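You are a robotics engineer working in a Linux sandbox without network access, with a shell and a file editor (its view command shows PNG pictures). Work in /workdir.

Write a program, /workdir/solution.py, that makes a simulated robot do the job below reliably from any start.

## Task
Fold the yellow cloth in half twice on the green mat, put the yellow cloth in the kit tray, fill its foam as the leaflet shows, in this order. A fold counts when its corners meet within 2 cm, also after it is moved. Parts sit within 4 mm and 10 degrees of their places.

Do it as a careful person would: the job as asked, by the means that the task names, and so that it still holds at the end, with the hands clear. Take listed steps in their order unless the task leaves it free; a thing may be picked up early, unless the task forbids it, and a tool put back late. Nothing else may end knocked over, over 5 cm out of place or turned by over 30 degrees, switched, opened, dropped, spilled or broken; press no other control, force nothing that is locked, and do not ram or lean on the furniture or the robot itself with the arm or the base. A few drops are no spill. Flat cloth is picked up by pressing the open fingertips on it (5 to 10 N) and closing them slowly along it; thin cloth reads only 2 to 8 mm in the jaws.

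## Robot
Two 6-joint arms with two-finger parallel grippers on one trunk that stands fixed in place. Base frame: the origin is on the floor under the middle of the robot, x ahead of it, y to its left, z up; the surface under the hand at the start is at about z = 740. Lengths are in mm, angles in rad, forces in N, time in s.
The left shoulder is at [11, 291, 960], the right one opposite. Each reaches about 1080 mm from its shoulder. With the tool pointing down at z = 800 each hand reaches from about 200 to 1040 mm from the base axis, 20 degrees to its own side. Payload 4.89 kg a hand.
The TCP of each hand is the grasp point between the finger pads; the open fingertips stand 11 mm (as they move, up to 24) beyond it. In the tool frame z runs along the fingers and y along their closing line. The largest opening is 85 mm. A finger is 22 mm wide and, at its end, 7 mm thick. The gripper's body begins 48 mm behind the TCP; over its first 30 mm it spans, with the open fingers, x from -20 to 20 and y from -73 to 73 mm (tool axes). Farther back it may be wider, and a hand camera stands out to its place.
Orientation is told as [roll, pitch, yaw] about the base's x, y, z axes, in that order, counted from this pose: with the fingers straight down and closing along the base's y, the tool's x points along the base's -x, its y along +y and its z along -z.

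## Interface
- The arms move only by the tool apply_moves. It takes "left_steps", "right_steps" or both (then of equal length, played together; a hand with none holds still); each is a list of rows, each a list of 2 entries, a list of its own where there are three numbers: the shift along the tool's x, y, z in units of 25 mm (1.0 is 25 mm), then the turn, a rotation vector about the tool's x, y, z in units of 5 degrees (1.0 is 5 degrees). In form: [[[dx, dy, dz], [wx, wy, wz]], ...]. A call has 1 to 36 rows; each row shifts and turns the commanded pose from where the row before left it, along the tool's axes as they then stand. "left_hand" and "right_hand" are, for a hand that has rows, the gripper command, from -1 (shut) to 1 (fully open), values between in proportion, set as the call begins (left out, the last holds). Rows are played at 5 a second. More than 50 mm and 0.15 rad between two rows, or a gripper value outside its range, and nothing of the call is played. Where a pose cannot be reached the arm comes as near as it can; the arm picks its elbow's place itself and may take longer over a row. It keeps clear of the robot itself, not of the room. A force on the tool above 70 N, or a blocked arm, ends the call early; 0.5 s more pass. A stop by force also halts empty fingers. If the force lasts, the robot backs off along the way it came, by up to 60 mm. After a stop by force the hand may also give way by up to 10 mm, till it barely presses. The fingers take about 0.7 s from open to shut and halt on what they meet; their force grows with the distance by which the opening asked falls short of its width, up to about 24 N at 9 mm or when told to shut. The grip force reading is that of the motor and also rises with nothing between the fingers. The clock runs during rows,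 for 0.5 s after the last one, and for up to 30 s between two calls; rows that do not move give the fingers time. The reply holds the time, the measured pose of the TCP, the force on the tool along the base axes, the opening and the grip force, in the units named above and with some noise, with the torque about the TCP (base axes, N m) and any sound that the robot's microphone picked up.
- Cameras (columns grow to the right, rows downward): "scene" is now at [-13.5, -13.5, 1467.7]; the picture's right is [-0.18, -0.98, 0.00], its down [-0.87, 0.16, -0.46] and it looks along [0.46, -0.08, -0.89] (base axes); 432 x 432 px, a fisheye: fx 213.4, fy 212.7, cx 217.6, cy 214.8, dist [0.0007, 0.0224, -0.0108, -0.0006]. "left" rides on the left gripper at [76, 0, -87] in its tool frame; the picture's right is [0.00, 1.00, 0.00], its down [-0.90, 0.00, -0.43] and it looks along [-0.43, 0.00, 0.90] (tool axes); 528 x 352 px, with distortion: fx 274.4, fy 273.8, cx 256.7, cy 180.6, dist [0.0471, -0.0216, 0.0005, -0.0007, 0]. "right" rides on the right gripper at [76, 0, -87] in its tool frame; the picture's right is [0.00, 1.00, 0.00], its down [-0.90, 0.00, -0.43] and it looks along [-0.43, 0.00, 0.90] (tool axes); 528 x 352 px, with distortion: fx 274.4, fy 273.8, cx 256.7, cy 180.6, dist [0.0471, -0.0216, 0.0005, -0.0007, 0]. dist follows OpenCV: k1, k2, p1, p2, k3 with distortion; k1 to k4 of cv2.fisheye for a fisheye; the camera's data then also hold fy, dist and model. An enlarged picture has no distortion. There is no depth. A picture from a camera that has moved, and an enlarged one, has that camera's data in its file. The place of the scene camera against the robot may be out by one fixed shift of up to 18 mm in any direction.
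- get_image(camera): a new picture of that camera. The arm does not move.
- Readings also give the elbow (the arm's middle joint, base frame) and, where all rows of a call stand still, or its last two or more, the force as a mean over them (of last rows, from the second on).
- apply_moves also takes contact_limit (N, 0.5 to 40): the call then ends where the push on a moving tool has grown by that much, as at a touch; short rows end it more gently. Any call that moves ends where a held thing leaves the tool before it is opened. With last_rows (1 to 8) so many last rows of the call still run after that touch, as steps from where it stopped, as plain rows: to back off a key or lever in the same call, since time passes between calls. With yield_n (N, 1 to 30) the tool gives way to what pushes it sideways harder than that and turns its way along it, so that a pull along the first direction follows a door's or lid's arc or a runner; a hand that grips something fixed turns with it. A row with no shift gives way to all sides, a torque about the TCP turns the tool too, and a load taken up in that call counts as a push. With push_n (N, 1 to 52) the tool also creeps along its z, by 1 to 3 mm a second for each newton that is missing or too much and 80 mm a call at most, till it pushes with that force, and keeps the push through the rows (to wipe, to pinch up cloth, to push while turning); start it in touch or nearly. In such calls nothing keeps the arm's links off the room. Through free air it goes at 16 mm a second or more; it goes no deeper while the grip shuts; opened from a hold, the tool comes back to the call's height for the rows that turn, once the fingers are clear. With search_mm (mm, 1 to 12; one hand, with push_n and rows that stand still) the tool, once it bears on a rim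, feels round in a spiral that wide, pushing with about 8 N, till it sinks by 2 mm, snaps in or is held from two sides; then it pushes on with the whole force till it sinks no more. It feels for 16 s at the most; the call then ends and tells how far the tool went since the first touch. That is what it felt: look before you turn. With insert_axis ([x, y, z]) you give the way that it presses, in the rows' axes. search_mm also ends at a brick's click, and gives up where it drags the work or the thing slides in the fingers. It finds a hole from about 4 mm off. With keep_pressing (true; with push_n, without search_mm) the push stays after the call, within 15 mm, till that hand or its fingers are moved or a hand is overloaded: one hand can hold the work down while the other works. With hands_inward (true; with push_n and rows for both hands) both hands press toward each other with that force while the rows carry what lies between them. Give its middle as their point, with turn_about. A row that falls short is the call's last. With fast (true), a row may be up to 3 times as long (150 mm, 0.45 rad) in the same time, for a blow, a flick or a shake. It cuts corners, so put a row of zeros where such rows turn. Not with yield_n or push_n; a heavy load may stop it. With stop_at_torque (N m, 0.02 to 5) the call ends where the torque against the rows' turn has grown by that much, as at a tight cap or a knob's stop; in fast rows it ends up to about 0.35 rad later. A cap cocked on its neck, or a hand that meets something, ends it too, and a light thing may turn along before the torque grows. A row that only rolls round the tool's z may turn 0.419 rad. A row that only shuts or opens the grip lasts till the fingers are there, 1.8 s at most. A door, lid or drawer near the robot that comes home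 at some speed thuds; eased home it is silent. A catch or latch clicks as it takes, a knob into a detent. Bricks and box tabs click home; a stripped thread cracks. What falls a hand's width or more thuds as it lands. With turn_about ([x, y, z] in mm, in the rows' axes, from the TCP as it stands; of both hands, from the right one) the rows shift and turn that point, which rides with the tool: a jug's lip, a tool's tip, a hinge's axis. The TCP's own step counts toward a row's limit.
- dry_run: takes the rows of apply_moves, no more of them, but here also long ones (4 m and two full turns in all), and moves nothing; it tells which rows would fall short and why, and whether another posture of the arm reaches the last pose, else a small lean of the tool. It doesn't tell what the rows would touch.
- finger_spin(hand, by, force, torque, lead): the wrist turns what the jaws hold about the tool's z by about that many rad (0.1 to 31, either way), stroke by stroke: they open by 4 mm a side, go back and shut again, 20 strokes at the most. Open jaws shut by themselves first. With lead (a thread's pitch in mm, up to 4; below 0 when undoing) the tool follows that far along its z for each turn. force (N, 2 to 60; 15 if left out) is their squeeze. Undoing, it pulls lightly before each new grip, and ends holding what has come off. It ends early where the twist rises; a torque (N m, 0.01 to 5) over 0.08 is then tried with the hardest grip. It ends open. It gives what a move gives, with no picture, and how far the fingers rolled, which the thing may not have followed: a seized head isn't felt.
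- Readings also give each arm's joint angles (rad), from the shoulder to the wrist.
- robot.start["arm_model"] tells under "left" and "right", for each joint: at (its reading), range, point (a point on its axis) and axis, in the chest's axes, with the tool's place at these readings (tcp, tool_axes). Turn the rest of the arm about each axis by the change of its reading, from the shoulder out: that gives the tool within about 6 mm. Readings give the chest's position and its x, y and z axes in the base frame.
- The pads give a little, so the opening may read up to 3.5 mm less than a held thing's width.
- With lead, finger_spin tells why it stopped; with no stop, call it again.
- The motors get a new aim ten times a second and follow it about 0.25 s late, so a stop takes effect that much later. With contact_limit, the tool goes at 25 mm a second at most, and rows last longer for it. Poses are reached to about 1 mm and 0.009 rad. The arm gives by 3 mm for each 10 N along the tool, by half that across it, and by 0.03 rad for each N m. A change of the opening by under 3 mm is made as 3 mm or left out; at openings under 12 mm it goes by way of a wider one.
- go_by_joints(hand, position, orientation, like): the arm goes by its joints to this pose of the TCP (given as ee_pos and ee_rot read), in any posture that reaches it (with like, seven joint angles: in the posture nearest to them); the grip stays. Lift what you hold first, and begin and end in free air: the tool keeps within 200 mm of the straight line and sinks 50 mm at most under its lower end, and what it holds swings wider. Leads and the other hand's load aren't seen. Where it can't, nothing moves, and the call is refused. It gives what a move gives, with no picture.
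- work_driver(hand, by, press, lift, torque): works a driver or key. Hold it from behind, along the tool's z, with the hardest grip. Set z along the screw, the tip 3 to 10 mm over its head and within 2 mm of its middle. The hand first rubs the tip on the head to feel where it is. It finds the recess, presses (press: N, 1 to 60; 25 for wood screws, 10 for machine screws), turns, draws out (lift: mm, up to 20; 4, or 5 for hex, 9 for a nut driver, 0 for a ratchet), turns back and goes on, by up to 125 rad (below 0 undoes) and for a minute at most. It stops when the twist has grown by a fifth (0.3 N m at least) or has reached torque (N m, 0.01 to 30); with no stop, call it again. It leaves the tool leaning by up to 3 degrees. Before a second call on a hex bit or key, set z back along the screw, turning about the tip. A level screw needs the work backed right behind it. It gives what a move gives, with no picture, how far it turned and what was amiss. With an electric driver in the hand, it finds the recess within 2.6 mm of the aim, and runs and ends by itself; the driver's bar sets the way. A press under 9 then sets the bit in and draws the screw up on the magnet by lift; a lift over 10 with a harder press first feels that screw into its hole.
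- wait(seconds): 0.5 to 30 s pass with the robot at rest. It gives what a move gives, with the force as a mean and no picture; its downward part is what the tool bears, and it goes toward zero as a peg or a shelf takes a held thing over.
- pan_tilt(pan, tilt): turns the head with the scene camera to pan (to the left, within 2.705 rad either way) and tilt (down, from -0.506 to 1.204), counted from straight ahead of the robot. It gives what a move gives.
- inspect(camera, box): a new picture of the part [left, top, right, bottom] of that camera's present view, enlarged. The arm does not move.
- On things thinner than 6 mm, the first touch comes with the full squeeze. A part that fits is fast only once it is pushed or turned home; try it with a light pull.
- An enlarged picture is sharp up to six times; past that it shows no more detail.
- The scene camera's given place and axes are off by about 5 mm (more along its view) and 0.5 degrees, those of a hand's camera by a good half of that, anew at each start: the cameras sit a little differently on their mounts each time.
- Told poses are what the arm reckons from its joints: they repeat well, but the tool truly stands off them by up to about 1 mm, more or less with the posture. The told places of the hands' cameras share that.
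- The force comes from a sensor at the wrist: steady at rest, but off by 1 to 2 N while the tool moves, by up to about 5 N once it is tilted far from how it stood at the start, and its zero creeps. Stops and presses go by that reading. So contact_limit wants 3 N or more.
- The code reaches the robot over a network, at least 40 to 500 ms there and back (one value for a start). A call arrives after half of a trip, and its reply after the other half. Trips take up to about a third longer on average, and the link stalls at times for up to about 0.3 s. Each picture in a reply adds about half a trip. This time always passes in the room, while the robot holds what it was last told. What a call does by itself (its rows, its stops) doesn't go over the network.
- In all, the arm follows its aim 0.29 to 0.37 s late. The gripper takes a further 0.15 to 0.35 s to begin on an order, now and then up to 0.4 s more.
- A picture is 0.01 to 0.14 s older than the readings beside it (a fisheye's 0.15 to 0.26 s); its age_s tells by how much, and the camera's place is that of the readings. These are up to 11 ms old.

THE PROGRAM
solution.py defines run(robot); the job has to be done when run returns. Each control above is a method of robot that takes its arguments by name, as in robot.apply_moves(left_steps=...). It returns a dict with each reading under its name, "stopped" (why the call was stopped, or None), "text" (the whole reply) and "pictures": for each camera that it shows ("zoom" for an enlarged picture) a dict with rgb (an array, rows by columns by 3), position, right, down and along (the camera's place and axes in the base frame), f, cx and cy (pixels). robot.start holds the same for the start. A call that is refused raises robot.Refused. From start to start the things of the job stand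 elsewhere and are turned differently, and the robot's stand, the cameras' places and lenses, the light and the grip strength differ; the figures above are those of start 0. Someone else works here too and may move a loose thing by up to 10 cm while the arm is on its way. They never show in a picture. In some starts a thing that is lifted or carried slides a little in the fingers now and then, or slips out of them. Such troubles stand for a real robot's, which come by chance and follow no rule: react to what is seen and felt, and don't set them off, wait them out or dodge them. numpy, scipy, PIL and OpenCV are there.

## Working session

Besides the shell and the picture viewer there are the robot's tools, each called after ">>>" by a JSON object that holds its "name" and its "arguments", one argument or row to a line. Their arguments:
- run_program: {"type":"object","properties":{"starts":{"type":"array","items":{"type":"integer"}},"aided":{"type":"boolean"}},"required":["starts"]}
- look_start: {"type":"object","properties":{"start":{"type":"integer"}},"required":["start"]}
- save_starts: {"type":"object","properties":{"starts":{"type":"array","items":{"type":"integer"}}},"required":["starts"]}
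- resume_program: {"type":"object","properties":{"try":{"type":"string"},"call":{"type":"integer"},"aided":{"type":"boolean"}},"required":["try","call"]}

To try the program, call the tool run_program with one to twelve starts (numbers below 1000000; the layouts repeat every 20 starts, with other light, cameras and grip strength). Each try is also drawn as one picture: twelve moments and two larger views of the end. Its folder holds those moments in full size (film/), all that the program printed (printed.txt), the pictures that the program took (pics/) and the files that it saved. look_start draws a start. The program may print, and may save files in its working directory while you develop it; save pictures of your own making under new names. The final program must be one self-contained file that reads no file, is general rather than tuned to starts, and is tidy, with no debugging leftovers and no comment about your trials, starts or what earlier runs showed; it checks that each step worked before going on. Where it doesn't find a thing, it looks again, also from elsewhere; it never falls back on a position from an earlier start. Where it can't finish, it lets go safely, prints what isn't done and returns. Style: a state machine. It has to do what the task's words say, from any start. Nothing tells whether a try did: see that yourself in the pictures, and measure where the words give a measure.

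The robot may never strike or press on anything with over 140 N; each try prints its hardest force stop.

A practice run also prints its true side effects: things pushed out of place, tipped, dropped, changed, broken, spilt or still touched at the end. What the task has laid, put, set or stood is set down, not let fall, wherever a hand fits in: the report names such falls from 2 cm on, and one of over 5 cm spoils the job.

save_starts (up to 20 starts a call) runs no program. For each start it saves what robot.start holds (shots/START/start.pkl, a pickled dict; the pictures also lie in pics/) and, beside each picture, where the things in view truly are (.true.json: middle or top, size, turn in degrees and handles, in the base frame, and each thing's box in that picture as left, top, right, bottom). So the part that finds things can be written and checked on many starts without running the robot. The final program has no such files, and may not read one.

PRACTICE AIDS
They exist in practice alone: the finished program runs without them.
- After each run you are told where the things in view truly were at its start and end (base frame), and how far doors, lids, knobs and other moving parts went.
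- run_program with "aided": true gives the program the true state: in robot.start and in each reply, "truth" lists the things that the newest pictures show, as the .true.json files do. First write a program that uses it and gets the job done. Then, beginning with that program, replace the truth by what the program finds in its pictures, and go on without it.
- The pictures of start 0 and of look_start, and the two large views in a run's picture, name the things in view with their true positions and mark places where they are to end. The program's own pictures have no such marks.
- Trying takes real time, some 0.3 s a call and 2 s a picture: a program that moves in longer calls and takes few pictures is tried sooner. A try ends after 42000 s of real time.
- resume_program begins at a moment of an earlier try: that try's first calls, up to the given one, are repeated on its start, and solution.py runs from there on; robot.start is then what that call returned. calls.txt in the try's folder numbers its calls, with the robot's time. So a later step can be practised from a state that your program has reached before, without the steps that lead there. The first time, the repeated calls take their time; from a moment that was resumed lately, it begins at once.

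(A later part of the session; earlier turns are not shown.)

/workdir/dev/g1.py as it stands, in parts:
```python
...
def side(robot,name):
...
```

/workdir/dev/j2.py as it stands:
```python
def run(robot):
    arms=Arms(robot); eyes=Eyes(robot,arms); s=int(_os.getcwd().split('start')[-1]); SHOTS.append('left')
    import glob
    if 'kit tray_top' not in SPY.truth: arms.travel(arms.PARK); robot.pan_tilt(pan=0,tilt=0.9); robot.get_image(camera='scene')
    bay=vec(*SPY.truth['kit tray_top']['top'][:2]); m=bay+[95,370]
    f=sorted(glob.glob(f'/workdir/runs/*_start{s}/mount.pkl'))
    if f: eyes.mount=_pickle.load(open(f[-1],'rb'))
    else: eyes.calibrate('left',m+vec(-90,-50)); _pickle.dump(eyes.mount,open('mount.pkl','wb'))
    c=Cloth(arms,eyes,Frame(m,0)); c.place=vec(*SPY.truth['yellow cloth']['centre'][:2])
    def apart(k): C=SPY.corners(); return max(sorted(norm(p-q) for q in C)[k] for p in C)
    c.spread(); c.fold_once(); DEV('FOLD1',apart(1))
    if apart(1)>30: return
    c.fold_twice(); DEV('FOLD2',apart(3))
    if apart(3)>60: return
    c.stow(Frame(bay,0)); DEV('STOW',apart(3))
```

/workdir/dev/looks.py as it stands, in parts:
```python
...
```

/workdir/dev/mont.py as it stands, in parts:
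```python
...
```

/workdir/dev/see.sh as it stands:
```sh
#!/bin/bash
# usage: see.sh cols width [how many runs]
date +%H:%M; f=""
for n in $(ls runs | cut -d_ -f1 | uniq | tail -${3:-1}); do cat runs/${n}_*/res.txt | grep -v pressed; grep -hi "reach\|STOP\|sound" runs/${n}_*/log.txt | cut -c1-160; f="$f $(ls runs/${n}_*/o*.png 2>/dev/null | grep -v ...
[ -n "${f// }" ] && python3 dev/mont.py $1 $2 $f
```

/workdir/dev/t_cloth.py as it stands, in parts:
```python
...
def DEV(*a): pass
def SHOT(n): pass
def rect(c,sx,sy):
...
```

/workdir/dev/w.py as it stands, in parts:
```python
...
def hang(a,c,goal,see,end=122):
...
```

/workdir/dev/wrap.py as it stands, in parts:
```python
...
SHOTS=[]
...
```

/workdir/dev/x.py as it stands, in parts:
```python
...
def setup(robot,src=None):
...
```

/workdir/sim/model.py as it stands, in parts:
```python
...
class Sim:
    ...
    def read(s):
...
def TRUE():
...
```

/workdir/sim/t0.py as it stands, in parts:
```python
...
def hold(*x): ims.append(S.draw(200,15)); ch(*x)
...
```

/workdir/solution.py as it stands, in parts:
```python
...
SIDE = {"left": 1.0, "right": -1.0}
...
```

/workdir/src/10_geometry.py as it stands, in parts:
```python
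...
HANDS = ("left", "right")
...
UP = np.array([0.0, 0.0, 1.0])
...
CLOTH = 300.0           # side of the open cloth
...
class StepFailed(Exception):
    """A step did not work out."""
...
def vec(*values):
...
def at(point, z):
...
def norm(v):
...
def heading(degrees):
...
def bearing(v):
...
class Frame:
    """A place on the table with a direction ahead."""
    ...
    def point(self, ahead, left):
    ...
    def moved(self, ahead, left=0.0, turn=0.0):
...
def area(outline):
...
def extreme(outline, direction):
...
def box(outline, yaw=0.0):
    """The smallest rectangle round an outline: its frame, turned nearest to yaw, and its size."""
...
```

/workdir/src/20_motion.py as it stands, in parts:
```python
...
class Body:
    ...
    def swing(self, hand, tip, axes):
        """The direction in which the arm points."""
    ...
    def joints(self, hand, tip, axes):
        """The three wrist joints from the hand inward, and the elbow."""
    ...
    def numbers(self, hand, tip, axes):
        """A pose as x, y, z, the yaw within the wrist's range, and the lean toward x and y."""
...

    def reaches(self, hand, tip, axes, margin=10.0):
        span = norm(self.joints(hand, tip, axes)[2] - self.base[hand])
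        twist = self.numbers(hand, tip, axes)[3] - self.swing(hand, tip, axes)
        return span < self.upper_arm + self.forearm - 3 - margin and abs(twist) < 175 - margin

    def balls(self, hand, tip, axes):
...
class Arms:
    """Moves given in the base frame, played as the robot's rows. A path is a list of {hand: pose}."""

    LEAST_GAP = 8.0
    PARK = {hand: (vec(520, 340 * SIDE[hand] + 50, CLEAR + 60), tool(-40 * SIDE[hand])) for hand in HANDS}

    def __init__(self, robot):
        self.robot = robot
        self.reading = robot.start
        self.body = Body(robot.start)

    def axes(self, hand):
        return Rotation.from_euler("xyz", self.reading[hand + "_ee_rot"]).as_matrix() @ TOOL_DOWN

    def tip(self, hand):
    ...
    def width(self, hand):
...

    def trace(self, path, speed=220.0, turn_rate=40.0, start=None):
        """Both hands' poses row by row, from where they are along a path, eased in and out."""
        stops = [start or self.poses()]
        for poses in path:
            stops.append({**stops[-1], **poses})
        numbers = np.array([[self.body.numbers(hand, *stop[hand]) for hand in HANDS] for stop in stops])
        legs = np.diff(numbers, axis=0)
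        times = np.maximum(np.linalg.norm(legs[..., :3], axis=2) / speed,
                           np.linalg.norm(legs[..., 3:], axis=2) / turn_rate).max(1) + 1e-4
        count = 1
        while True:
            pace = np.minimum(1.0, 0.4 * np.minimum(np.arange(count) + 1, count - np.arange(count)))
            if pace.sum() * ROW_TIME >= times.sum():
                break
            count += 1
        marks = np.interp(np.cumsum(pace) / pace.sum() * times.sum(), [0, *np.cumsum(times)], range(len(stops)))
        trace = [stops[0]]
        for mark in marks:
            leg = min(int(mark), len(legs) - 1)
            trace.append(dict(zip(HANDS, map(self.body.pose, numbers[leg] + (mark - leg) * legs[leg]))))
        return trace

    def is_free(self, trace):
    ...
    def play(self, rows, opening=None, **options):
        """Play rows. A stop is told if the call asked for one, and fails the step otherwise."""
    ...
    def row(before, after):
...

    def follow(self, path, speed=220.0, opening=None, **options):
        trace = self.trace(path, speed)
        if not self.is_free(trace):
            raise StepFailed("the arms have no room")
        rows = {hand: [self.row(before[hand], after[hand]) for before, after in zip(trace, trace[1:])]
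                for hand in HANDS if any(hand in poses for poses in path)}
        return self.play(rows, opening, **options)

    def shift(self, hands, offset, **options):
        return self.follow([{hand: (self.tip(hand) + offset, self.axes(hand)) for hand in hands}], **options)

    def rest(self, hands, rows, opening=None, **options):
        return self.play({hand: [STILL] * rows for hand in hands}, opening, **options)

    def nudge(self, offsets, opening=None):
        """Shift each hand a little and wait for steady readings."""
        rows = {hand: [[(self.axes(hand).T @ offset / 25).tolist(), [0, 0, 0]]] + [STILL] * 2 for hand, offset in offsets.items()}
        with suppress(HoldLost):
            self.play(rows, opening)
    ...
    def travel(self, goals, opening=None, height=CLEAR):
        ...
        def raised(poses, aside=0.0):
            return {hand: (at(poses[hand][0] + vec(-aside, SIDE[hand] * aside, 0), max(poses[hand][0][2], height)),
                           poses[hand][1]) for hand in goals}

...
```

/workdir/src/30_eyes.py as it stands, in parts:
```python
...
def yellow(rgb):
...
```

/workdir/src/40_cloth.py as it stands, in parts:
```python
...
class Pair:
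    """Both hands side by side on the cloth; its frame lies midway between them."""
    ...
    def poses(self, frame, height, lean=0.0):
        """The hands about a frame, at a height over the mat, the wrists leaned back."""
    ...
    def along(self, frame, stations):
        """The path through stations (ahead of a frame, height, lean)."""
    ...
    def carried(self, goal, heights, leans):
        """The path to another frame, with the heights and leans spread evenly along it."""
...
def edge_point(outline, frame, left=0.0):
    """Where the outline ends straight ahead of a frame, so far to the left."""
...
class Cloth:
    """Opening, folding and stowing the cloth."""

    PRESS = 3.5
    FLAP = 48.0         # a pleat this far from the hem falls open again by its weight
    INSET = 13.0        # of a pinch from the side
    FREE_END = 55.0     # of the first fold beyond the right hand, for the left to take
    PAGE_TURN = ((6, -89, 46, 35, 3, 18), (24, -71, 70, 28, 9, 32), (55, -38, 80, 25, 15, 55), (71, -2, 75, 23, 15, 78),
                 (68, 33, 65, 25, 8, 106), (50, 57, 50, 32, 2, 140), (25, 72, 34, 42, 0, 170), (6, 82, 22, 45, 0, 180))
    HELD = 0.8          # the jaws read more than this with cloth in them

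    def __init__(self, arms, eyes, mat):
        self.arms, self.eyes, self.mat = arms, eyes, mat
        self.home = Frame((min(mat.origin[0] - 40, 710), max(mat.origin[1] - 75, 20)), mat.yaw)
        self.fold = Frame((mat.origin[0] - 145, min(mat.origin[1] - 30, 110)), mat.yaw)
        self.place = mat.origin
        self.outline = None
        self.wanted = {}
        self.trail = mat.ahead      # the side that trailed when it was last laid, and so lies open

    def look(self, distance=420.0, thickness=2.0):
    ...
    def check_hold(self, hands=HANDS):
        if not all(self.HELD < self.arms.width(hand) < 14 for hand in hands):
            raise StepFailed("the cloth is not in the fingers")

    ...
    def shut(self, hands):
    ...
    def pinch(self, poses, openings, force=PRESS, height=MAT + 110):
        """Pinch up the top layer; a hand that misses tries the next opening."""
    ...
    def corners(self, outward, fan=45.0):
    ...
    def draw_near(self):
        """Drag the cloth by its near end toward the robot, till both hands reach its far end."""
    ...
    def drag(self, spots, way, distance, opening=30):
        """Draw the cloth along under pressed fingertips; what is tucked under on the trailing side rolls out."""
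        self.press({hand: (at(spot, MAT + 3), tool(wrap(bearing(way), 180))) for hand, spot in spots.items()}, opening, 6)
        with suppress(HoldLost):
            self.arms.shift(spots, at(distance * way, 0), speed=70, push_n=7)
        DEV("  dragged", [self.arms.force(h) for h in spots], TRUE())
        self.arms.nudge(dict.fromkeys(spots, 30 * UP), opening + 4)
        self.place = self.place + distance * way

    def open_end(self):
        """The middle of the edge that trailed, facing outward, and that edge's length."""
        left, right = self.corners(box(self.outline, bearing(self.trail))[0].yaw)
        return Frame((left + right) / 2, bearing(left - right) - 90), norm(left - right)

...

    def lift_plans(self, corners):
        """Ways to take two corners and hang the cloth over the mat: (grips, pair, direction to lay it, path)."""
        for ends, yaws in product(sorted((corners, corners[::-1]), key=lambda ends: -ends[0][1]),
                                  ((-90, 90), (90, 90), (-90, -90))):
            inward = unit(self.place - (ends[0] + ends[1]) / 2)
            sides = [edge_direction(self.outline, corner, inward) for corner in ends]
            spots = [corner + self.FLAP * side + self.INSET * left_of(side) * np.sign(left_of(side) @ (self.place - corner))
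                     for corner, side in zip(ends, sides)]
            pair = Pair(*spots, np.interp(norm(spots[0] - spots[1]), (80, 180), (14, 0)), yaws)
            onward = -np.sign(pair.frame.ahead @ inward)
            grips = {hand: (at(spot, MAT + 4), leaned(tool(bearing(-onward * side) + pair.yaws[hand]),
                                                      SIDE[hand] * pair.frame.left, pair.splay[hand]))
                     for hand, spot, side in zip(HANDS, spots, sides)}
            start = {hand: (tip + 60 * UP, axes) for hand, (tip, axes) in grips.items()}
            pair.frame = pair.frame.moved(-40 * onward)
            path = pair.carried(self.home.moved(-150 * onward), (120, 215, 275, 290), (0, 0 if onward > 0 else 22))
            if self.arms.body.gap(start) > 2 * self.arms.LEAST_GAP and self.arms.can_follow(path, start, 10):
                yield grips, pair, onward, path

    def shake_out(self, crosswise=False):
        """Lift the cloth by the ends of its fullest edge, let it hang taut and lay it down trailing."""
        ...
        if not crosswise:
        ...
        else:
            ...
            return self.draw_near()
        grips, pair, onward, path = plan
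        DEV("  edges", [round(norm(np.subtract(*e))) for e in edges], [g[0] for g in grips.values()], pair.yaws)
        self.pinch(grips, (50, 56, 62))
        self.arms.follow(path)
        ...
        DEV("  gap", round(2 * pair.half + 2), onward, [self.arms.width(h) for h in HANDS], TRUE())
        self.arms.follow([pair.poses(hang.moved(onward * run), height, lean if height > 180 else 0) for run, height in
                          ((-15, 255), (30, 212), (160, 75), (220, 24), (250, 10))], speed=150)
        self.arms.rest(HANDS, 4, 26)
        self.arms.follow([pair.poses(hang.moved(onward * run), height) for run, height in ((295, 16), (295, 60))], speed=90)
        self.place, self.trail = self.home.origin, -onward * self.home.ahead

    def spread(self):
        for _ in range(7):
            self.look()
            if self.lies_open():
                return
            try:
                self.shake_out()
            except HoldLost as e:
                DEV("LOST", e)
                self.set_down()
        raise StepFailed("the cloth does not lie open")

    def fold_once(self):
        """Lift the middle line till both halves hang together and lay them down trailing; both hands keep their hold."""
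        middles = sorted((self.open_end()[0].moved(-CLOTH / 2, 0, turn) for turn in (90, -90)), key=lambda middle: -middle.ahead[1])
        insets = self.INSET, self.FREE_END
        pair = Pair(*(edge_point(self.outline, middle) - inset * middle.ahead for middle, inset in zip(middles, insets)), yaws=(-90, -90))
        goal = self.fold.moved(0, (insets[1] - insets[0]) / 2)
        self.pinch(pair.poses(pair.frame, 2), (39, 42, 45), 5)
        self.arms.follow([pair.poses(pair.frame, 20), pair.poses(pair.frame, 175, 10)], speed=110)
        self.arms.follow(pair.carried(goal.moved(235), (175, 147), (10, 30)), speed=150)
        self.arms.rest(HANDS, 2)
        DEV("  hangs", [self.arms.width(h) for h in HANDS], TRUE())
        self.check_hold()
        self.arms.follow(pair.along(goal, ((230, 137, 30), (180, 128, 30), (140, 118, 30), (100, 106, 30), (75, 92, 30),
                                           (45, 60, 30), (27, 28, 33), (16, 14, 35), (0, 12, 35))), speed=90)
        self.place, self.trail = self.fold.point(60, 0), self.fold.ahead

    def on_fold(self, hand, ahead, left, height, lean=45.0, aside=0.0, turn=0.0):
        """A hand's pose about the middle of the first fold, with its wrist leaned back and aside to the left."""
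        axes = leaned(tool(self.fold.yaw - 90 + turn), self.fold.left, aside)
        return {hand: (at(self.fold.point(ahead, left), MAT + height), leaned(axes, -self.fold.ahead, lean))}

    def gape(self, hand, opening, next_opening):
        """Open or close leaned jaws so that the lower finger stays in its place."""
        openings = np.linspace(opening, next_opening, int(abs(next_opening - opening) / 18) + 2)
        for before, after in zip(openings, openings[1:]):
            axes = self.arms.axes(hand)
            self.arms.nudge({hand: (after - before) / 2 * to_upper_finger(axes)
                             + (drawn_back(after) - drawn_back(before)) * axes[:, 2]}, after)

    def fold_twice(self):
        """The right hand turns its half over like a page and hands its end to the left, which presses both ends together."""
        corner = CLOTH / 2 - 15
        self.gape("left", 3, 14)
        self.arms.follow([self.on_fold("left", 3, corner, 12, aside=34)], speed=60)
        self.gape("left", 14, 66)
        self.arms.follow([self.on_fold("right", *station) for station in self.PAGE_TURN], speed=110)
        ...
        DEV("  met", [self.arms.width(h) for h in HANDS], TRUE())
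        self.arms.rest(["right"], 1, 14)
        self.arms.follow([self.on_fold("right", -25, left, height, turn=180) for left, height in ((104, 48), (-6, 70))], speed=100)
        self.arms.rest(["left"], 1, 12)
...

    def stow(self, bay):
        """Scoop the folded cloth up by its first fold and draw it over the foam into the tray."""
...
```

```bash
cd /workdir; for s in 27 28 31 32 33; do echo "== $s"; grep -v pressed runs/114_start$s/res.txt | cut -c1-190; done; python3 dev/looks.py 114 0 5 260 1 27,28,31,32,33
```

```text
== 27
12 calibrate left [-0.46, 0.73, -1.38, -0.15, 0.26, -0.16] 224 185 0.256
15 look 35315 [241. 204.] -13.9 [[730,194,753],[685,139,745],[878,97,745],[870,256,746]] top 791 sp 219
30   take {'left': (9.2, 36.1)} [[728,176,755],[684,139,744],[873,95,745],[863,259,745]] top 798 sp 216
36 look 30493 [242. 188.] -5.8 [[622,147,754],[578,115,745],[774,89,745],[755,239,745]] top 801 sp 216
36   edges [189] [array([712.8, 210.6, 748. ]), array([726. ,  66.2, 748. ])] {'left': -90, 'right': 90}
50   take {'left': (2.7, 3.8), 'right': (2.4, 35.5)} [[625,146,752],[570,104,743],[767,81,745],[737,233,749]] top 795 sp 211
52   gap 228 1.0 [2.7, 2.4] [[578,151,800],[528,-70,824],[588,-63,996],[562,176,1002]] top 1047 sp 306
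58 look 66589 [257. 291.] 5.1 [[573,167,745],[613,-109,745],[817,-65,763],[786,171,745]] top 769 sp 337
67   dragged [array([1.2, 0.4, 6.9]), array([1.5, 0.6, 6.4])] [[464,156,741],[513,-117,741],[774,-66,745],[760,177,745]] top 775 sp 384
71 look 74741 [298. 266.] 7.0 [[456,147,741],[502,-100,741],[763,-70,745],[750,175,745]] top 774 sp 376
79   dragged [array([ 1.3, -4.2,  6.3])] [[442,252,741],[492,-28,741],[768,3,752],[731,287,745]] top 757 sp 410
83 look 85275 [292. 302.] 8.4 [[442,252,741],[492,-28,741],[768,3,752],[731,287,745]] top 757 sp 410
== 28
12 calibrate left [-1.82, 0.27, 3.67, -0.46, 0.09, 0.06] 308 277 0.161
15 look 32927 [231. 200.] -23.0 [[672,286,745],[611,240,745],[788,169,745],[808,329,745]] top 798 sp 216
15   edges [200] [array([769.4, 329. , 748. ]), array([739.9, 170.1, 748. ])] {'left': -90, 'right': 90}
30   take {'left': (2.8, 4.3), 'right': (6.8, 17.9)} [[667,289,750],[611,240,745],[785,164,745],[798,341,745]] top 799 sp 213
32   gap 238 1.0 [2.8, 1.9] [[555,177,797],[505,-72,797],[550,-62,986],[536,183,1002]] top 1044 sp 329
38 look 74468 [258. 298.] 0.49391689896583557 [[547,188,745],[550,-101,745],[747,-93,750],[759,186,749]] top 763 sp 355
50   dragged [array([1.2, 0.6, 6. ]), array([1.3, 0.2, 8. ])] [[432,185,741],[438,-102,741],[728,-101,745],[728,185,745]] top 756 sp 412
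54 look 84575 [298. 300.] 2.3 [[421,180,745],[433,-98,741],[724,-102,745],[708,191,745]] top 756 sp 414
63   dragged [array([ 0. , -5.4,  6.9])] [[413,290,745],[432,1,741],[719,9,745],[706,301,745]] top 754 sp 415
67 look 86432 [295. 304.] 2.5 [[413,290,745],[432,2,741],[719,9,745],[706,301,745]] top 754 sp 415
== 31
12 calibrate left [-0.41, 1.77, 4.16, -0.07, 0.17, 0.07] 282 267 0.155
15 look 27352 [221. 167.] 7.5 [[697,321,745],[642,253,745],[825,234,745],[802,373,745]] top 798 sp 200
32   take {'left': (8.1, 25.8)} [[654,323,750],[642,253,745],[825,234,745],[801,373,745]] top 796 sp 199
38 look 28501 [241. 164.] 5.7 [[525,255,745],[498,188,741],[685,193,745],[671,307,745]] top 793 sp 210
38   edges [159] [array([629.1, 278.1, 748. ]), array([652.1, 154.9, 748. ])] {'left': -90, 'right': 90}
51   take {'left': (2.3, 30.5), 'right': (7.5, 20.4)} [[525,254,745],[491,181,741],[679,189,745],[650,301,745]] top 796 sp 199
53   gap 225 1.0 [2.3, 3.6] [[554,224,814],[509,6,813],[541,13,992],[548,226,1004]] top 1048 sp 294
59 look 65464 [252. 289.] 2.5 [[565,234,746],[572,-47,745],[760,16,747],[764,223,745]] top 768 sp 331
68   dragged [array([1.1, 0. , 5.3]), array([2.6, 0.3, 7.2])] [[451,230,741],[470,-55,741],[738,19,745],[747,220,745]] top 767 sp 390
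72 look 74501 [298. 272.] 0.0 [[451,231,742],[455,-39,741],[731,18,745],[745,219,745]] top 767 sp 388
79   dragged [array([-0.1, -6.7,  8. ])] [[452,349,742],[440,66,741],[725,36,748],[744,327,745]] top 750 sp 415
83 look 85076 [292. 302.] -2.9 [[452,348,742],[440,66,741],[725,36,748],[744,327,745]] top 750 sp 415
== 32
12 calibrate left [3.44, -1.69, 5.23, -0.19, -0.17, -0.16] 300 284 0.143
15 look 30516 [241. 189.] -35.5 [[696,281,745],[611,266,745],[772,154,745],[843,282,746]] top 812 sp 233
15   edges [174] [array([794.4, 277. , 748. ]), array([729.1, 153.7, 748. ])] {'left': -90, 'right': 90}
30   take {'left': (2.4, 31.3), 'right': (3.5, 30.6)} [[693,283,745],[607,269,745],[761,156,748],[821,286,751]] top 802 sp 215
32   gap 229 1.0 [2.4, 3.5] [[498,203,799],[452,-14,818],[496,2,1011],[489,229,1002]] top 1056 sp 307
38 look 65653 [260. 278.] 7.3 [[498,217,745],[538,-48,745],[749,-2,749],[710,225,745]] top 772 sp 333
46   dragged [array([1.3, 0.4, 7.8]), array([ 1.4, -0.2,  3.9])] [[407,208,741],[443,-66,741],[702,-10,745],[698,222,745]] top 772 sp 385
50 look 75533 [299. 271.] 4.0 [[404,206,741],[438,-64,741],[697,-11,745],[699,219,745]] top 773 sp 385
58   dragged [array([ 0.1, -6.2,  8.4])] [[395,320,741],[414,29,741],[695,54,759],[692,326,745]] top 759 sp 407
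62 look 86105 [295. 303.] 2.0 [[395,321,741],[414,29,741],[695,54,759],[691,327,745]] top 759 sp 407
== 33
12 calibrate left [1.98, 1.15, 0.31, 0.03, -0.06, -0.22] 232 220 0.142
15 look 31080 [251. 162.] -19.8 [[719,199,748],[652,180,745],[799,53,746],[872,191,746]] top 792 sp 220
15   edges [149] [array([827. , 196.8, 748. ]), array([774.5,  82.3, 748. ])] {'left': -90, 'right': 90}
29   take {'left': (2.3, 23.6), 'right': (4.0, 23.9)} [[718,211,754],[652,180,745],[793,68,746],[860,200,748]] top 795 sp 209
31   gap 229 1.0 [2.3, 4.0] [[542,218,796],[493,-22,814],[553,-17,1018],[542,233,1004]] top 1051 sp 323
37 look 64706 [248. 291.] 7.2 [[551,216,746],[593,-69,741],[783,-17,745],[790,232,745]] top 774 sp 360
49   dragged [array([1.7, 0.6, 6. ]), array([2.5, 0.2, 7.1])] [[455,204,741],[492,-86,741],[766,-32,747],[748,228,755]] top 768 sp 405
56 look 81774 [303. 292.] 5.2 [[456,205,741],[491,-86,741],[765,-32,748],[747,228,755]] top 768 sp 405
64   dragged [array([ 0.5, -4.6,  6.5])] [[445,320,741],[467,28,741],[745,49,767],[737,335,755]] top 768 sp 409
68 look 86601 [297. 304.] 3.4 [[445,320,741],[467,28,741],[745,49,767],[737,335,755]] top 768 sp 409
```

View /workdir/view/m.png

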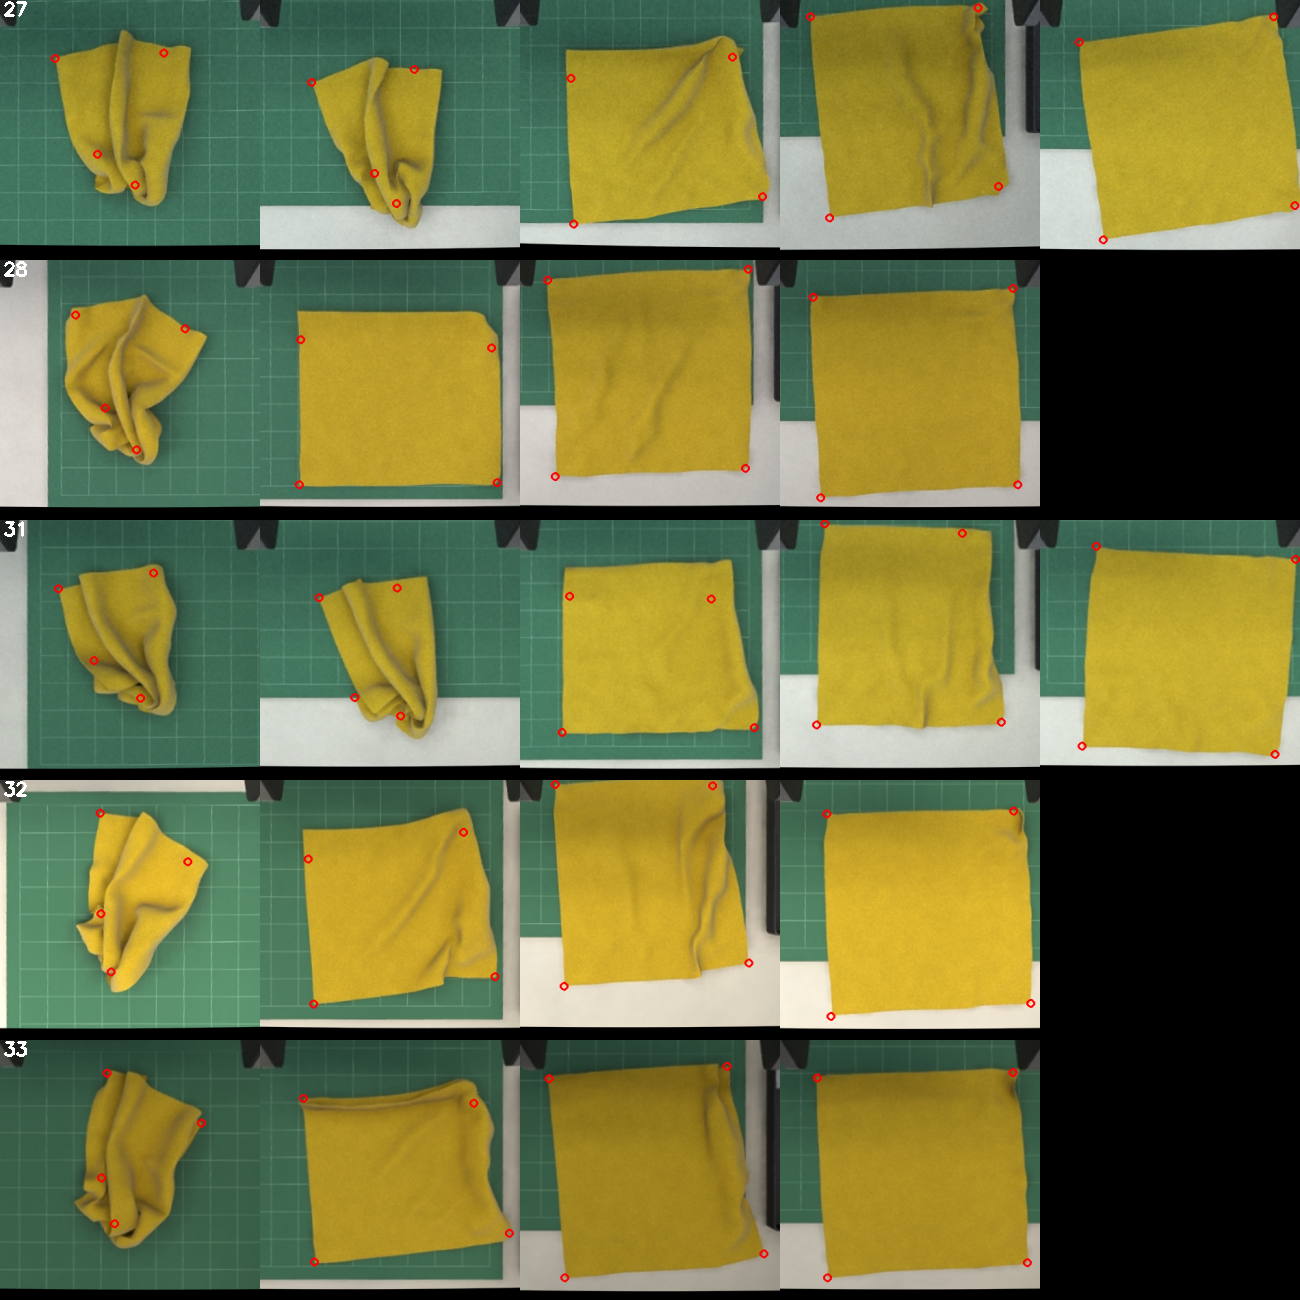

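```bash
cd /workdir && cat dev/env.py dev/fake.py dev/t_cloth.py; cat > dev/t_open.py <<'E'
exec(open('/workdir/dev/env.py').read())
import sys,glob,pickle
for d in sorted(glob.glob(f'/workdir/runs/{sys.argv[1]}_*')):
    s=d.split('start')[1]
    for f in sorted(glob.glob(d+'/o*look.png')):
        im=cv2.imread(f)[::-1,::-1,::-1].astype(np.float32); m=yellow(im)|((im[...,0]>250)&(im[...,1]<5)&False)
        m=cv2.morphologyEx(m.astype(np.uint8),cv2.MORPH_CLOSE,np.ones((7,7)))
        o=max(cv2.findContours(m,0,1)[0],key=cv2.contourArea)[:,0,::-1].astype(float)
        if area(o)<78000: continue
        fr,size=box(o); C=[extreme(o,heading(fr.yaw+t)) for t in (45,135,225,315)]
        print(s,f[-13:],round(area(o)),size.round(),[round(norm(C[i]-C[i-1])) for i in range(4)],round(norm(C[0]-C[2])),round(norm(C[1]-C[3])))
E
python3 dev/t_open.py 114
```

```text
import glob,pickle,sys,os
for f in sorted(glob.glob('/workdir/src/*.py')): exec(compile(open(f).read(),f,'exec'))
np.set_printoptions(precision=2,suppress=True,linewidth=200)
def DEV(*a): print(*a)
def SAVE(*a,**k): pass
def TRUE(): return ''
def load(f): return pickle.load(open(f,'rb'))
def corr(pic,m): return Eyes.corrected(Eyes,pic,m)
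def show(ims,cols=3,name='m'):
    ims=[np.clip(i,0,255).astype(np.uint8) for i in ims]; ims=[np.dstack([i]*3) if i.ndim==2 else i for i in ims]
    h=max(i.shape[0] for i in ims); w=max(i.shape[1] for i in ims); rows=-(-len(ims)//cols)
    W=np.zeros((rows*h,cols*w,3),np.uint8)
    for k,i in enumerate(ims): W[k//cols*h:k//cols*h+i.shape[0],k%cols*w:k%cols*w+i.shape[1]]=i
    cv2.imwrite(f'/workdir/view/{name}.png',W[...,::-1])
def TRUTH(p): return ''
def SHOT(*a): pass
# kinematic stand-in for offline checks
class Fake:
    class Refused(Exception): pass
    def __init__(s,n=0):
        s.start=load(f'/workdir/shots/{n}/start.pkl'); s.r={k:v for k,v in s.start.items()}; s.r['stopped']=None; s.r['text']=''; s.body=Body(s.start); s.worst=1e9
    def apply_moves(s,**kw):
        r=dict(s.r); P={h:(np.array(r[h+'_ee_pos'],float),Rotation.from_euler('xyz',r[h+'_ee_rot']).as_matrix()@TOOL_DOWN) for h in HANDS}
        n=max(len(kw.get(h+'_steps',[])) for h in HANDS); bad=set()
        for i in range(n):
            for h in HANDS:
                if h+'_steps' in kw:
                    d,w=map(np.array,kw[h+'_steps'][i]); assert norm(d)*25<=50 and np.radians(norm(w)*5)<=0.15,(d,w)
                    p,A=P[h]; P[h]=(p+A@d*25,A@Rotation.from_rotvec(w*5,degrees=True).as_matrix())
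                    if not s.body.reaches(h,P[h][0]+TIP*P[h][1][:,2],P[h][1],0): bad.add(h); where=P[h][0]
        if bad:
            import traceback; print('   REACH',bad,where,[f.name+':'+str(f.lineno) for f in traceback.extract_stack()[-5:-2]])
        for h in HANDS:
            r[h+'_ee_pos']=P[h][0]; r[h+'_ee_rot']=Rotation.from_matrix(P[h][1]@TOOL_DOWN).as_euler('xyz')
            if h+'_hand' in kw: r[h+'_width']=max(3,(kw[h+'_hand']+1)/2*85)
            z=(P[h][0]+TIP*P[h][1][:,2])[2]+drawn_back(r[h+'_width']); r[h+'_contact_force']=[0,0,max(0,MAT+2.5-z)*3.3]
        s.r=r; return r
exec(open('/workdir/dev/env.py').read()); exec(open('/workdir/dev/fake.py').read())
def DEV(*a): pass
def SHOT(n): pass
def rect(c,sx,sy):
    t=np.linspace(-.5,.5,200); o=np.ones(200)/2
    return np.concatenate([np.c_[t,o],np.c_[o,-t],np.c_[-t,-o],np.c_[-o,t]])*[sx,sy]+c
for mx,my in product((675,775),(80,180)):
    print(mx,my)
    r=Fake(); a=Arms(r); a.travel(a.PARK); c=Cloth(a,None,Frame((mx,my),0)); e=Eyes(r,a); e.picture=lambda h:{}; c.look=lambda d=420,*x,**k:e.look("left",at(c.place,MAT),d)
    try:
        for tr in (1,-1):
            c.place=c.home.origin; c.outline=rect(c.place,260,302); c.trail=vec(tr,0); c.shake_out(); c.look()
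            c.outline=rect(c.place,260,302); c.trail=vec(tr,0); c.fold_once()
        c.outline=rect(c.place,303,152); c.fold_twice(); c.outline=rect(c.place,153,151); c.stow(Frame((mx-95,my-370),0))
    except StepFailed as e:
        import traceback; print(traceback.format_exc()[-600:])
27 o083_look.png 85218 [292. 302.] [286, 291, 286, 276] 398 407
28 o054_look.png 84538 [298. 300.] [295, 287, 269, 289] 397 409
28 o067_look.png 86392 [295. 303.] [292, 293, 290, 279] 402 414
31 o083_look.png 85008 [293. 302.] [293, 286, 278, 278] 394 409
32 o062_look.png 86088 [296. 303.] [282, 296, 285, 277] 402 404
33 o056_look.png 81726 [303. 292.] [265, 294, 283, 279] 405 387
33 o068_look.png 86532 [297. 304.] [299, 293, 283, 284] 409 411
```

```bash
cd /workdir && cp src/40_cloth.py dev/cloth_v10.txt && python3 - <<'E'
import re
p='src/20_motion.py'; s=open(p).read()
s=s.replace("turn_rate=40.0","turn_rate=35.0")
old=s[s.index("    def follow(self"):s.index("    def shift(self")]
new='''    def follow(self, path, speed=220.0, opening=None, **options):
        """Move along a path; a stop for a lost hold ends the move only where jaws have come to be empty."""
        trace = self.trace(path, speed)
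        if not self.is_free(trace):
            raise StepFailed("the arms have no room")
        hands = [hand for hand in HANDS if any(hand in poses for poses in path)]
        holding = [hand for hand in hands if self.width(hand) > self.EMPTY]
        while len(trace) > 1:
            rows = {hand: [self.row(before[hand], after[hand]) for before, after in zip(trace, trace[1:])] for hand in hands}
            try:
                return self.play(rows, opening, **options)
            except HoldLost:
                if opening is None and any(self.width(hand) < self.EMPTY for hand in holding):
                    raise
            reached = np.argmin([sum(norm(poses[hand][0] - self.tip(hand)) for hand in hands) for poses in trace])
            trace = [self.poses(), *trace[reached + 1:]]

'''
s=s.replace(old,new)
s=s.replace("    LEAST_GAP = 8.0\n","    LEAST_GAP = 8.0\n    EMPTY = 0.8         # shut jaws read less than this with nothing in them\n")
open(p,'w').write(s)

p='src/40_cloth.py'; s=open(p).read()
s=s.replace('''    HELD = 0.8          # the jaws read more than this with cloth in them
''','''    LAYING = ((230, 137, 30), (180, 128, 30), (140, 118, 30), (100, 106, 30), (75, 92, 30),
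              (45, 60, 30), (27, 28, 33), (16, 14, 35), (0, 12, 35))
''').replace("self.HELD","self.arms.EMPTY")
s=s.replace("self.home = Frame((min(mat.origin[0] - 40, 710), max(mat.origin[1] - 75, 20)), mat.yaw)","self.home = Frame((mat.origin[0] - 65, max(mat.origin[1] - 75, 20)), mat.yaw)")
s=s.replace('''        with suppress(HoldLost):
            self.arms.shift(spots, at(distance * way, 0), speed=70, push_n=7)
''','''        self.arms.shift(spots, at(distance * way, 0), speed=70, push_n=7)
''')
old=s[s.index("    def open_end(self"):s.index("    def lift_plans(self")]
new='''    def smooth(self):
        """Drag the laid cloth by the edge that trailed, then by its left edge."""
        out = box(self.outline, bearing(self.trail))[0]
        inward = -np.sign(out.left[1])
        corner = Frame(max(self.corners(out.yaw), key=lambda point: point[1]), out.yaw)
        self.drag({hand: edge_point(self.outline, corner, inward * run) - 18 * out.ahead
                   for hand, run in zip(HANDS, (32, 200))}, out.ahead, 125)
        self.look()
        out = box(self.outline, 90)[0]
        self.drag({"left": edge_point(self.outline, out, -10) - 18 * out.ahead}, out.ahead, 120, 78)

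    def lies_open(self):
        frame, size = box(self.outline)
        diagonals = [np.ptp(self.outline @ heading(frame.yaw + turn)) for turn in (45, -45)]
        DEV("  diagonals", *diagonals)
        return area(self.outline) > 0.93 * CLOTH ** 2 and all(abs(size - CLOTH) < 14) and sum(diagonals) > 2.67 * CLOTH

'''
s=s.replace(old,new)
s=s.replace("self.home.moved(-150 * onward)","self.home.moved(-105 * onward)")
old=s[s.index("    def shake_out(self"):s.index("        grips, pair, onward, path = plan")]
new='''    def shake_out(self):
        """Lift the cloth by the ends of the edge that trailed, let it hang taut and lay it down trailing."""
        plan = next(self.lift_plans(self.corners(box(self.outline, bearing(self.trail))[0].yaw, 50)), None)
        if plan is None:
            return self.draw_near()
'''
s=s.replace(old,new)
s=s.replace('''        DEV("  edges", [round(norm(np.subtract(*e))) for e in edges], [g[0] for g in grips.values()], pair.yaws)
''','')
s=s.replace('''((295, 16), (295, 60))], speed=90)
        self.place, self.trail = self.home.origin, -onward * self.home.ahead''','''((295, 16), (295, 60))], speed=90)
        self.place, self.trail = hang.point(onward * 135, 0), -onward * hang.ahead''')
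old=s[s.index("    def spread(self"):s.index("    def on_fold(self")]
new='''    def spread(self):
        self.look()
        for _ in range(6):
            if self.lies_open():
                return
            self.shake_out()
            self.look()
            if box(self.outline)[1][1] > 0.85 * CLOTH and area(self.outline) > 0.6 * CLOTH ** 2:
                self.smooth()
                self.look()
        raise StepFailed("the cloth does not lie open")

    def hang_and_lay(self, pair, goal):
        """Let the held cloth hang, so that its layers line up, and lay it down trailing."""
        self.arms.follow(pair.carried(goal.moved(235), (175, 147), (10, 30)), speed=150)
        self.arms.rest(HANDS, 2)
        DEV("  hangs", [self.arms.width(h) for h in HANDS], TRUE())
        self.check_hold()
        self.arms.follow(pair.along(goal, self.LAYING), speed=90)
        DEV("  laid", TRUE())
        self.place, self.trail = goal.point(60, 0), goal.ahead

    def fold_once(self):
        """Lift the middle line till both halves hang together and lay them down; both hands keep their hold."""
        frame = box(self.outline)[0]
        middle = Pair(*((edge_point(self.outline, frame, left) + edge_point(self.outline, frame.moved(0, 0, 180), -left)) / 2
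                        for left in (90, -90))).frame
        sides, insets = (middle.moved(0, 0, 90), middle.moved(0, 0, -90)), (self.INSET, self.FREE_END)
        pair = Pair(*(edge_point(self.outline, side) - inset * side.ahead for side, inset in zip(sides, insets)), yaws=(-90, -90))
        self.pinch(pair.poses(pair.frame, 2), (39, 42, 45), 5)
        self.arms.follow([pair.poses(pair.frame, 20), pair.poses(pair.frame, 175, 10)], speed=110)
        self.hang_and_lay(pair, self.fold.moved(0, (insets[1] - insets[0]) / 2))

'''
s=s.replace(old,new)
old=s[s.index('''        self.arms.rest(["right"], 1, 14)
        self.arms.follow([self.on_fold("right", -25'''):s.index("    def stow(self")]
new='''        self.check_hold()

    def square_up(self):
        """The right hand runs along its edge to the second fold, and both lay the cloth down anew."""
        corner = CLOTH / 2 - 15
        self.arms.rest(["right"], 1, 14)
        self.arms.follow([self.on_fold("right", 3, left, 14, turn=180) for left in (85, 22)], speed=50)
        self.shut(["right"])
        DEV("  zipped", [self.arms.width(h) for h in HANDS], TRUE())
        SHOT("zipped")
        self.arms.rest(["left"], 1, 12)
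        self.arms.follow([self.on_fold("left", 3, corner, 11, aside=9)], speed=60)
        self.shut(["left"])
        self.check_hold()
        pair = Pair(self.fold.point(0, corner), self.fold.point(0, 22), (9, 0))
        goal, pair.frame = pair.frame, pair.frame.moved(110)
        self.arms.follow(pair.along(goal, ((10, 40, 40), (50, 110, 30), (110, 175, 10))), speed=110)
        self.hang_and_lay(pair, goal)
        self.arms.follow([pair.poses(goal.moved(-3), 7, -5)], speed=60)    # bent up, the edge stays easy to get under
        self.arms.rest(HANDS, 1, 16)
        self.arms.shift(HANDS, 30 * UP, speed=60)
        self.look(300, 8)

'''
s=s.replace(old,new)
open(p,'w').write(s)

p='dev/t_cloth.py'; s=open(p).read()
s=s.replace("""            c.outline=rect(c.place,260,302); c.trail=vec(tr,0); c.fold_once()
        c.outline=rect(c.place,303,152); c.fold_twice();""","""            c.outline=rect(c.place,260,302); lk=c.look; c.look=lambda *x:(lk(*x),setattr(c,'outline',rect(c.place,300,302))); c.smooth(); c.look(); c.look=lk; print('  place',c.place-c.mat.origin); c.fold_once()
        c.outline=rect(c.place,303,152); c.fold_twice(); c.square_up();""")
open(p,'w').write(s)
p='dev/j2.py'; s=open(p).read()
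s=s.replace("c.fold_twice(); DEV","c.fold_twice(); c.square_up(); DEV")
open(p,'w').write(s)
E
python3 dev/t_cloth.py
```

```text
675 80
  place [-160.   60.]
  place [30. 60.]
675 180
  place [-160.   45.]
  place [30. 45.]
775 80
  place [-160.   60.]
   REACH {'right'} [917.   -29.   768.04] ['drag:176', 'shift:167', 'follow:159']
   REACH {'right'} [917.   -29.   798.04] ['smooth:186', 'drag:178', 'nudge:176']
   REACH {'left', 'right'} [880.74 -52.84 939.48] ['look:108', 'travel:199', 'follow:159']
  place [30. 60.]
775 180
   REACH {'right'} [900. -39. 828.] ['<module>:12', 'shake_out:233', 'follow:159']
   REACH {'right'} [900.   -39.   924.33] ['look:108', 'travel:199', 'follow:159']
  place [-160.   45.]
   REACH {'right'} [917.    56.   768.04] ['drag:176', 'shift:167', 'follow:159']
   REACH {'right'} [917.    56.   798.04] ['smooth:186', 'drag:178', 'nudge:176']
   REACH {'right'} [849.75  -2.61 944.16] ['look:108', 'travel:199', 'follow:159']
  place [30. 45.]
   REACH {'right'} [805. 129. 800.] ['press:106', 'travel:199', 'follow:159']
   REACH {'right'} [805. 129. 800.] ['pinch:137', 'press:107', 'rest:170']
   REACH {'right'} [805.   129.   768.47] ['pinch:137', 'press:109', 'follow:159']
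   REACH {'right'} [805.   129.   767.45] ['<genexpr>:110', 'bear:101', 'nudge:176']
   REACH {'right'} [805.   129.   768.29] ['close:129', 'bear:101', 'nudge:176']
   REACH {'right'} [805.   129.   768.79] ['close:129', 'bear:101', 'nudge:176']
   REACH {'right'} [805.   129.   768.98] ['close:129', 'bear:101', 'nudge:176']
   REACH {'right'} [805.   129.   768.98] ['close:129', 'bear:101', 'nudge:176']
   REACH {'right'} [805.   129.   768.98] ['close:130', 'tighten:118', 'rest:170']
   REACH {'right'} [805.   129.   768.98] ['close:130', 'tighten:119', 'rest:170']
   REACH {'right'} [804.28 129.   814.54] ['<module>:13', 'fold_once:266', 'follow:159']
```

```bash
cd /workdir && python3 - <<'E'
p='src/40_cloth.py'; s=open(p).read()
s=s.replace("        self.fold = Frame(","        self.hang = {1: self.home.moved(-105), -1: self.home.moved(720 - self.home.origin[0])}   # by the way it is laid\n        self.fold = Frame(")
s=s.replace("self.home.moved(-105 * onward)","self.hang[onward]")
s=s.replace('''        self.arms.follow([pair.poses(hang.moved(onward * run), height, lean if height > 180 else 0) for run, height in''','''        self.arms.follow([pair.poses(hang.moved(onward * run), height, lean if height > 180 else 10) for run, height in''')
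s=s.replace("[pair.poses(hang.moved(onward * run), height) for","[pair.poses(hang.moved(onward * run), height, 10) for")
open(p,'w').write(s)
E
python3 dev/t_cloth.py
```

```text
675 80
  place [-160.   60.]
  place [35. 60.]
675 180
  place [-160.   45.]
   REACH {'right'} [819.9   53.59 934.42] ['look:108', 'travel:199', 'follow:159']
  place [35. 45.]
775 80
  place [-160.   60.]
  place [-65.  60.]
775 180
  place [-160.   45.]
   REACH {'right'} [819.9   53.59 934.42] ['look:108', 'travel:199', 'follow:159']
  place [-65.  45.]
```

```bash
cd /workdir && python3 - <<'E'
p='src/20_motion.py'; s=open(p).read()
s=s.replace('''    def reaches(self, hand, tip, axes, margin=10.0):
        span = norm(self.joints(hand, tip, axes)[2] - self.base[hand])
        twist = self.numbers(hand, tip, axes)[3] - self.swing(hand, tip, axes)
        return span < self.upper_arm + self.forearm - 3 - margin and abs(twist) < 175 - margin
''','''    def slack(self, hand, tip, axes):
        """How much farther the arm could stretch."""
        return self.upper_arm + self.forearm - 3 - norm(self.joints(hand, tip, axes)[2] - self.base[hand])

    def reaches(self, hand, tip, axes, margin=10.0):
        twist = self.numbers(hand, tip, axes)[3] - self.swing(hand, tip, axes)
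        return self.slack(hand, tip, axes) > margin and abs(twist) < 175 - margin

    def raised(self, hand, tip, axes, height):
        """A pose lifted to a height at least, and drawn in where that is too far for the arm."""
        tip = at(tip, max(tip[2], height))
        return tip + min(self.slack(hand, tip, axes) - 8, 0) * at(heading(self.swing(hand, tip, axes)), 0), axes
''')
s=s.replace('''            return {hand: (at(poses[hand][0] + vec(-aside, SIDE[hand] * aside, 0), max(poses[hand][0][2], height)),
                           poses[hand][1]) for hand in goals}''','''            return {hand: self.body.raised(hand, poses[hand][0] + aside * vec(-1, SIDE[hand], 0), poses[hand][1], height)
                    for hand in goals}''')
open(p,'w').write(s)
E
python3 dev/t_cloth.py | grep -v place; cat > dev/a1.py <<'E'
def run(robot):
    a,e,c,bay,s=setup(robot); SHOTS.append('left'); c.look(); DEV(c.lies_open())
    def apart(k): C=SPY.corners(); return max(sorted(norm(p-q) for q in C)[k] for p in C)
    c.fold_once(); DEV('FOLD1',apart(1)); c.fold_twice(); c.square_up(); DEV('FOLD2',apart(3)); c.stow(bay); DEV('STOW',apart(3))
E
cat src/*.py dev/x.py dev/a1.py dev/wrap.py > solution.py; ls runs | tail -3
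```

```text
675 80
675 180
775 80
775 180
114_start33
114_start7
114_start8
```

>>> {"name": "resume_program", "arguments": {
  "try": "114_start32",
  "call": 62,
  "aided": true
}}

```text
start 32: the program ran to its end; ended at 267 s after 60 calls; force stops 0; side effects: none; picture: runs/115_start32/film.png
truly, at the start (base frame, mm): yellow cloth middle [701.0, 238.0, 763.0], its own corners [[696.0, 281.0, 745.0], [611.0, 266.0, 745.0], [772.0, 154.0, 745.0], [843.0, 282.0, 746.0]], 33% lying open; green mat top [675.0, 180.0, 744.0], turned 90.0 degrees; kit tray top [580.0, -190.0, 744.0], turned -90.0 degrees; blue spray bottle middle [337.0, -281.0, 789.0], turned 79.0 degrees; red primer bottle middle [458.0, -436.0, 774.0], turned 142.0 degrees; green wax tube middle [650.0, -427.0, 780.0], turned 102.0 degrees; pocket squeegee middle [509.0, -345.0, 789.0], turned -90.0 degrees; felt block middle [695.0, -379.0, 770.0], turned -166.0 degrees; kit tray middle [630.0, -190.0, 755.0], turned -90.0 degrees; cleaning kit leaflet middle [902.0, -343.0, 873.0], turned -91.0 degrees
truly, at the end (base frame, mm): yellow cloth middle [587.0, -206.0, 753.0], its own corners [[648.0, -156.0, 749.0], [613.0, -94.0, 752.0], [636.0, -101.0, 745.0], [637.0, -159.0, 745.0]], 30% lying open; green mat top [675.0, 180.0, 744.0], turned 90.0 degrees; kit tray top [580.0, -190.0, 744.0], turned -90.0 degrees; blue spray bottle middle [337.0, -281.0, 789.0], turned 79.0 degrees; red primer bottle middle [458.0, -436.0, 774.0], turned 142.0 degrees; green wax tube middle [650.0, -427.0, 780.0], turned 102.0 degrees; pocket squeegee middle [509.0, -345.0, 789.0], turned -90.0 degrees; felt block middle [695.0, -379.0, 770.0], turned -166.0 degrees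; kit tray middle [630.0, -190.0, 755.0], turned -90.0 degrees; cleaning kit leaflet middle [902.0, -343.0, 873.0], turned -91.0 degrees
```

```bash
cd /workdir && bash dev/see.sh 3 420
```

```text
00:38
5 look 86099 [296. 303.] 2.0 [[395,321,741],[414,29,741],[695,54,759],[691,327,745]] top 759 sp 407
5   diagonals 404.0 405.6
5 True
14   take {'left': (2.4, 31.0), 'right': (2.0, 30.8)} [[409,323,741],[424,33,741],[687,54,762],[677,330,745]] top 762 sp 390
17   hangs [2.4, 2.0] [[772,259,755],[758,-26,754],[781,-19,763],[773,257,764]] top 902 sp 285
18   laid [[664,260,745],[663,-32,749],[659,-20,765],[661,257,747]] top 767 sp 292
18 FOLD1 20.4
30   met [4.0, 2.0] [[664,261,745],[659,260,747],[654,237,749],[660,256,747]] top 769 sp 26
33   zipped [4.0, 2.0] [[663,260,745],[658,258,749],[654,236,749],[660,256,747]] top 772 sp 26
40   hangs [4.0, 2.0] [[773,259,754],[795,260,769],[776,247,767],[774,258,760]] top 904 sp 27
41   laid [[662,260,745],[655,257,765],[654,247,748],[658,258,747]] top 772 sp 21
47 look 22314 [153. 151.] -3.9 [[638,235,745],[631,230,762],[631,224,748],[634,234,747]] top 765 sp 19
47 FOLD2 19.1
52   shut [2.0, 1.5] [[638,235,745],[624,235,760],[636,225,747],[634,234,747]] top 766 sp 21
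54   hangs [2.0, 1.5] [ 750.8 -244.3  920.6] [[712,-145,771],[784,-99,823],[741,-125,781],[687,-150,771]] top 926 sp 121
55   laid [array([0. , 0.5, 2.8]), array([1. , 0.4, 3.3])] [[648,-156,749],[610,-94,753],[635,-103,745],[637,-159,745]] top 789 sp 73
60 look 26654 [152. 205.] 8.7 [[648,-156,749],[613,-94,752],[636,-101,745],[637,-159,745]] top 780 sp 71
60 STOW 71.3
```

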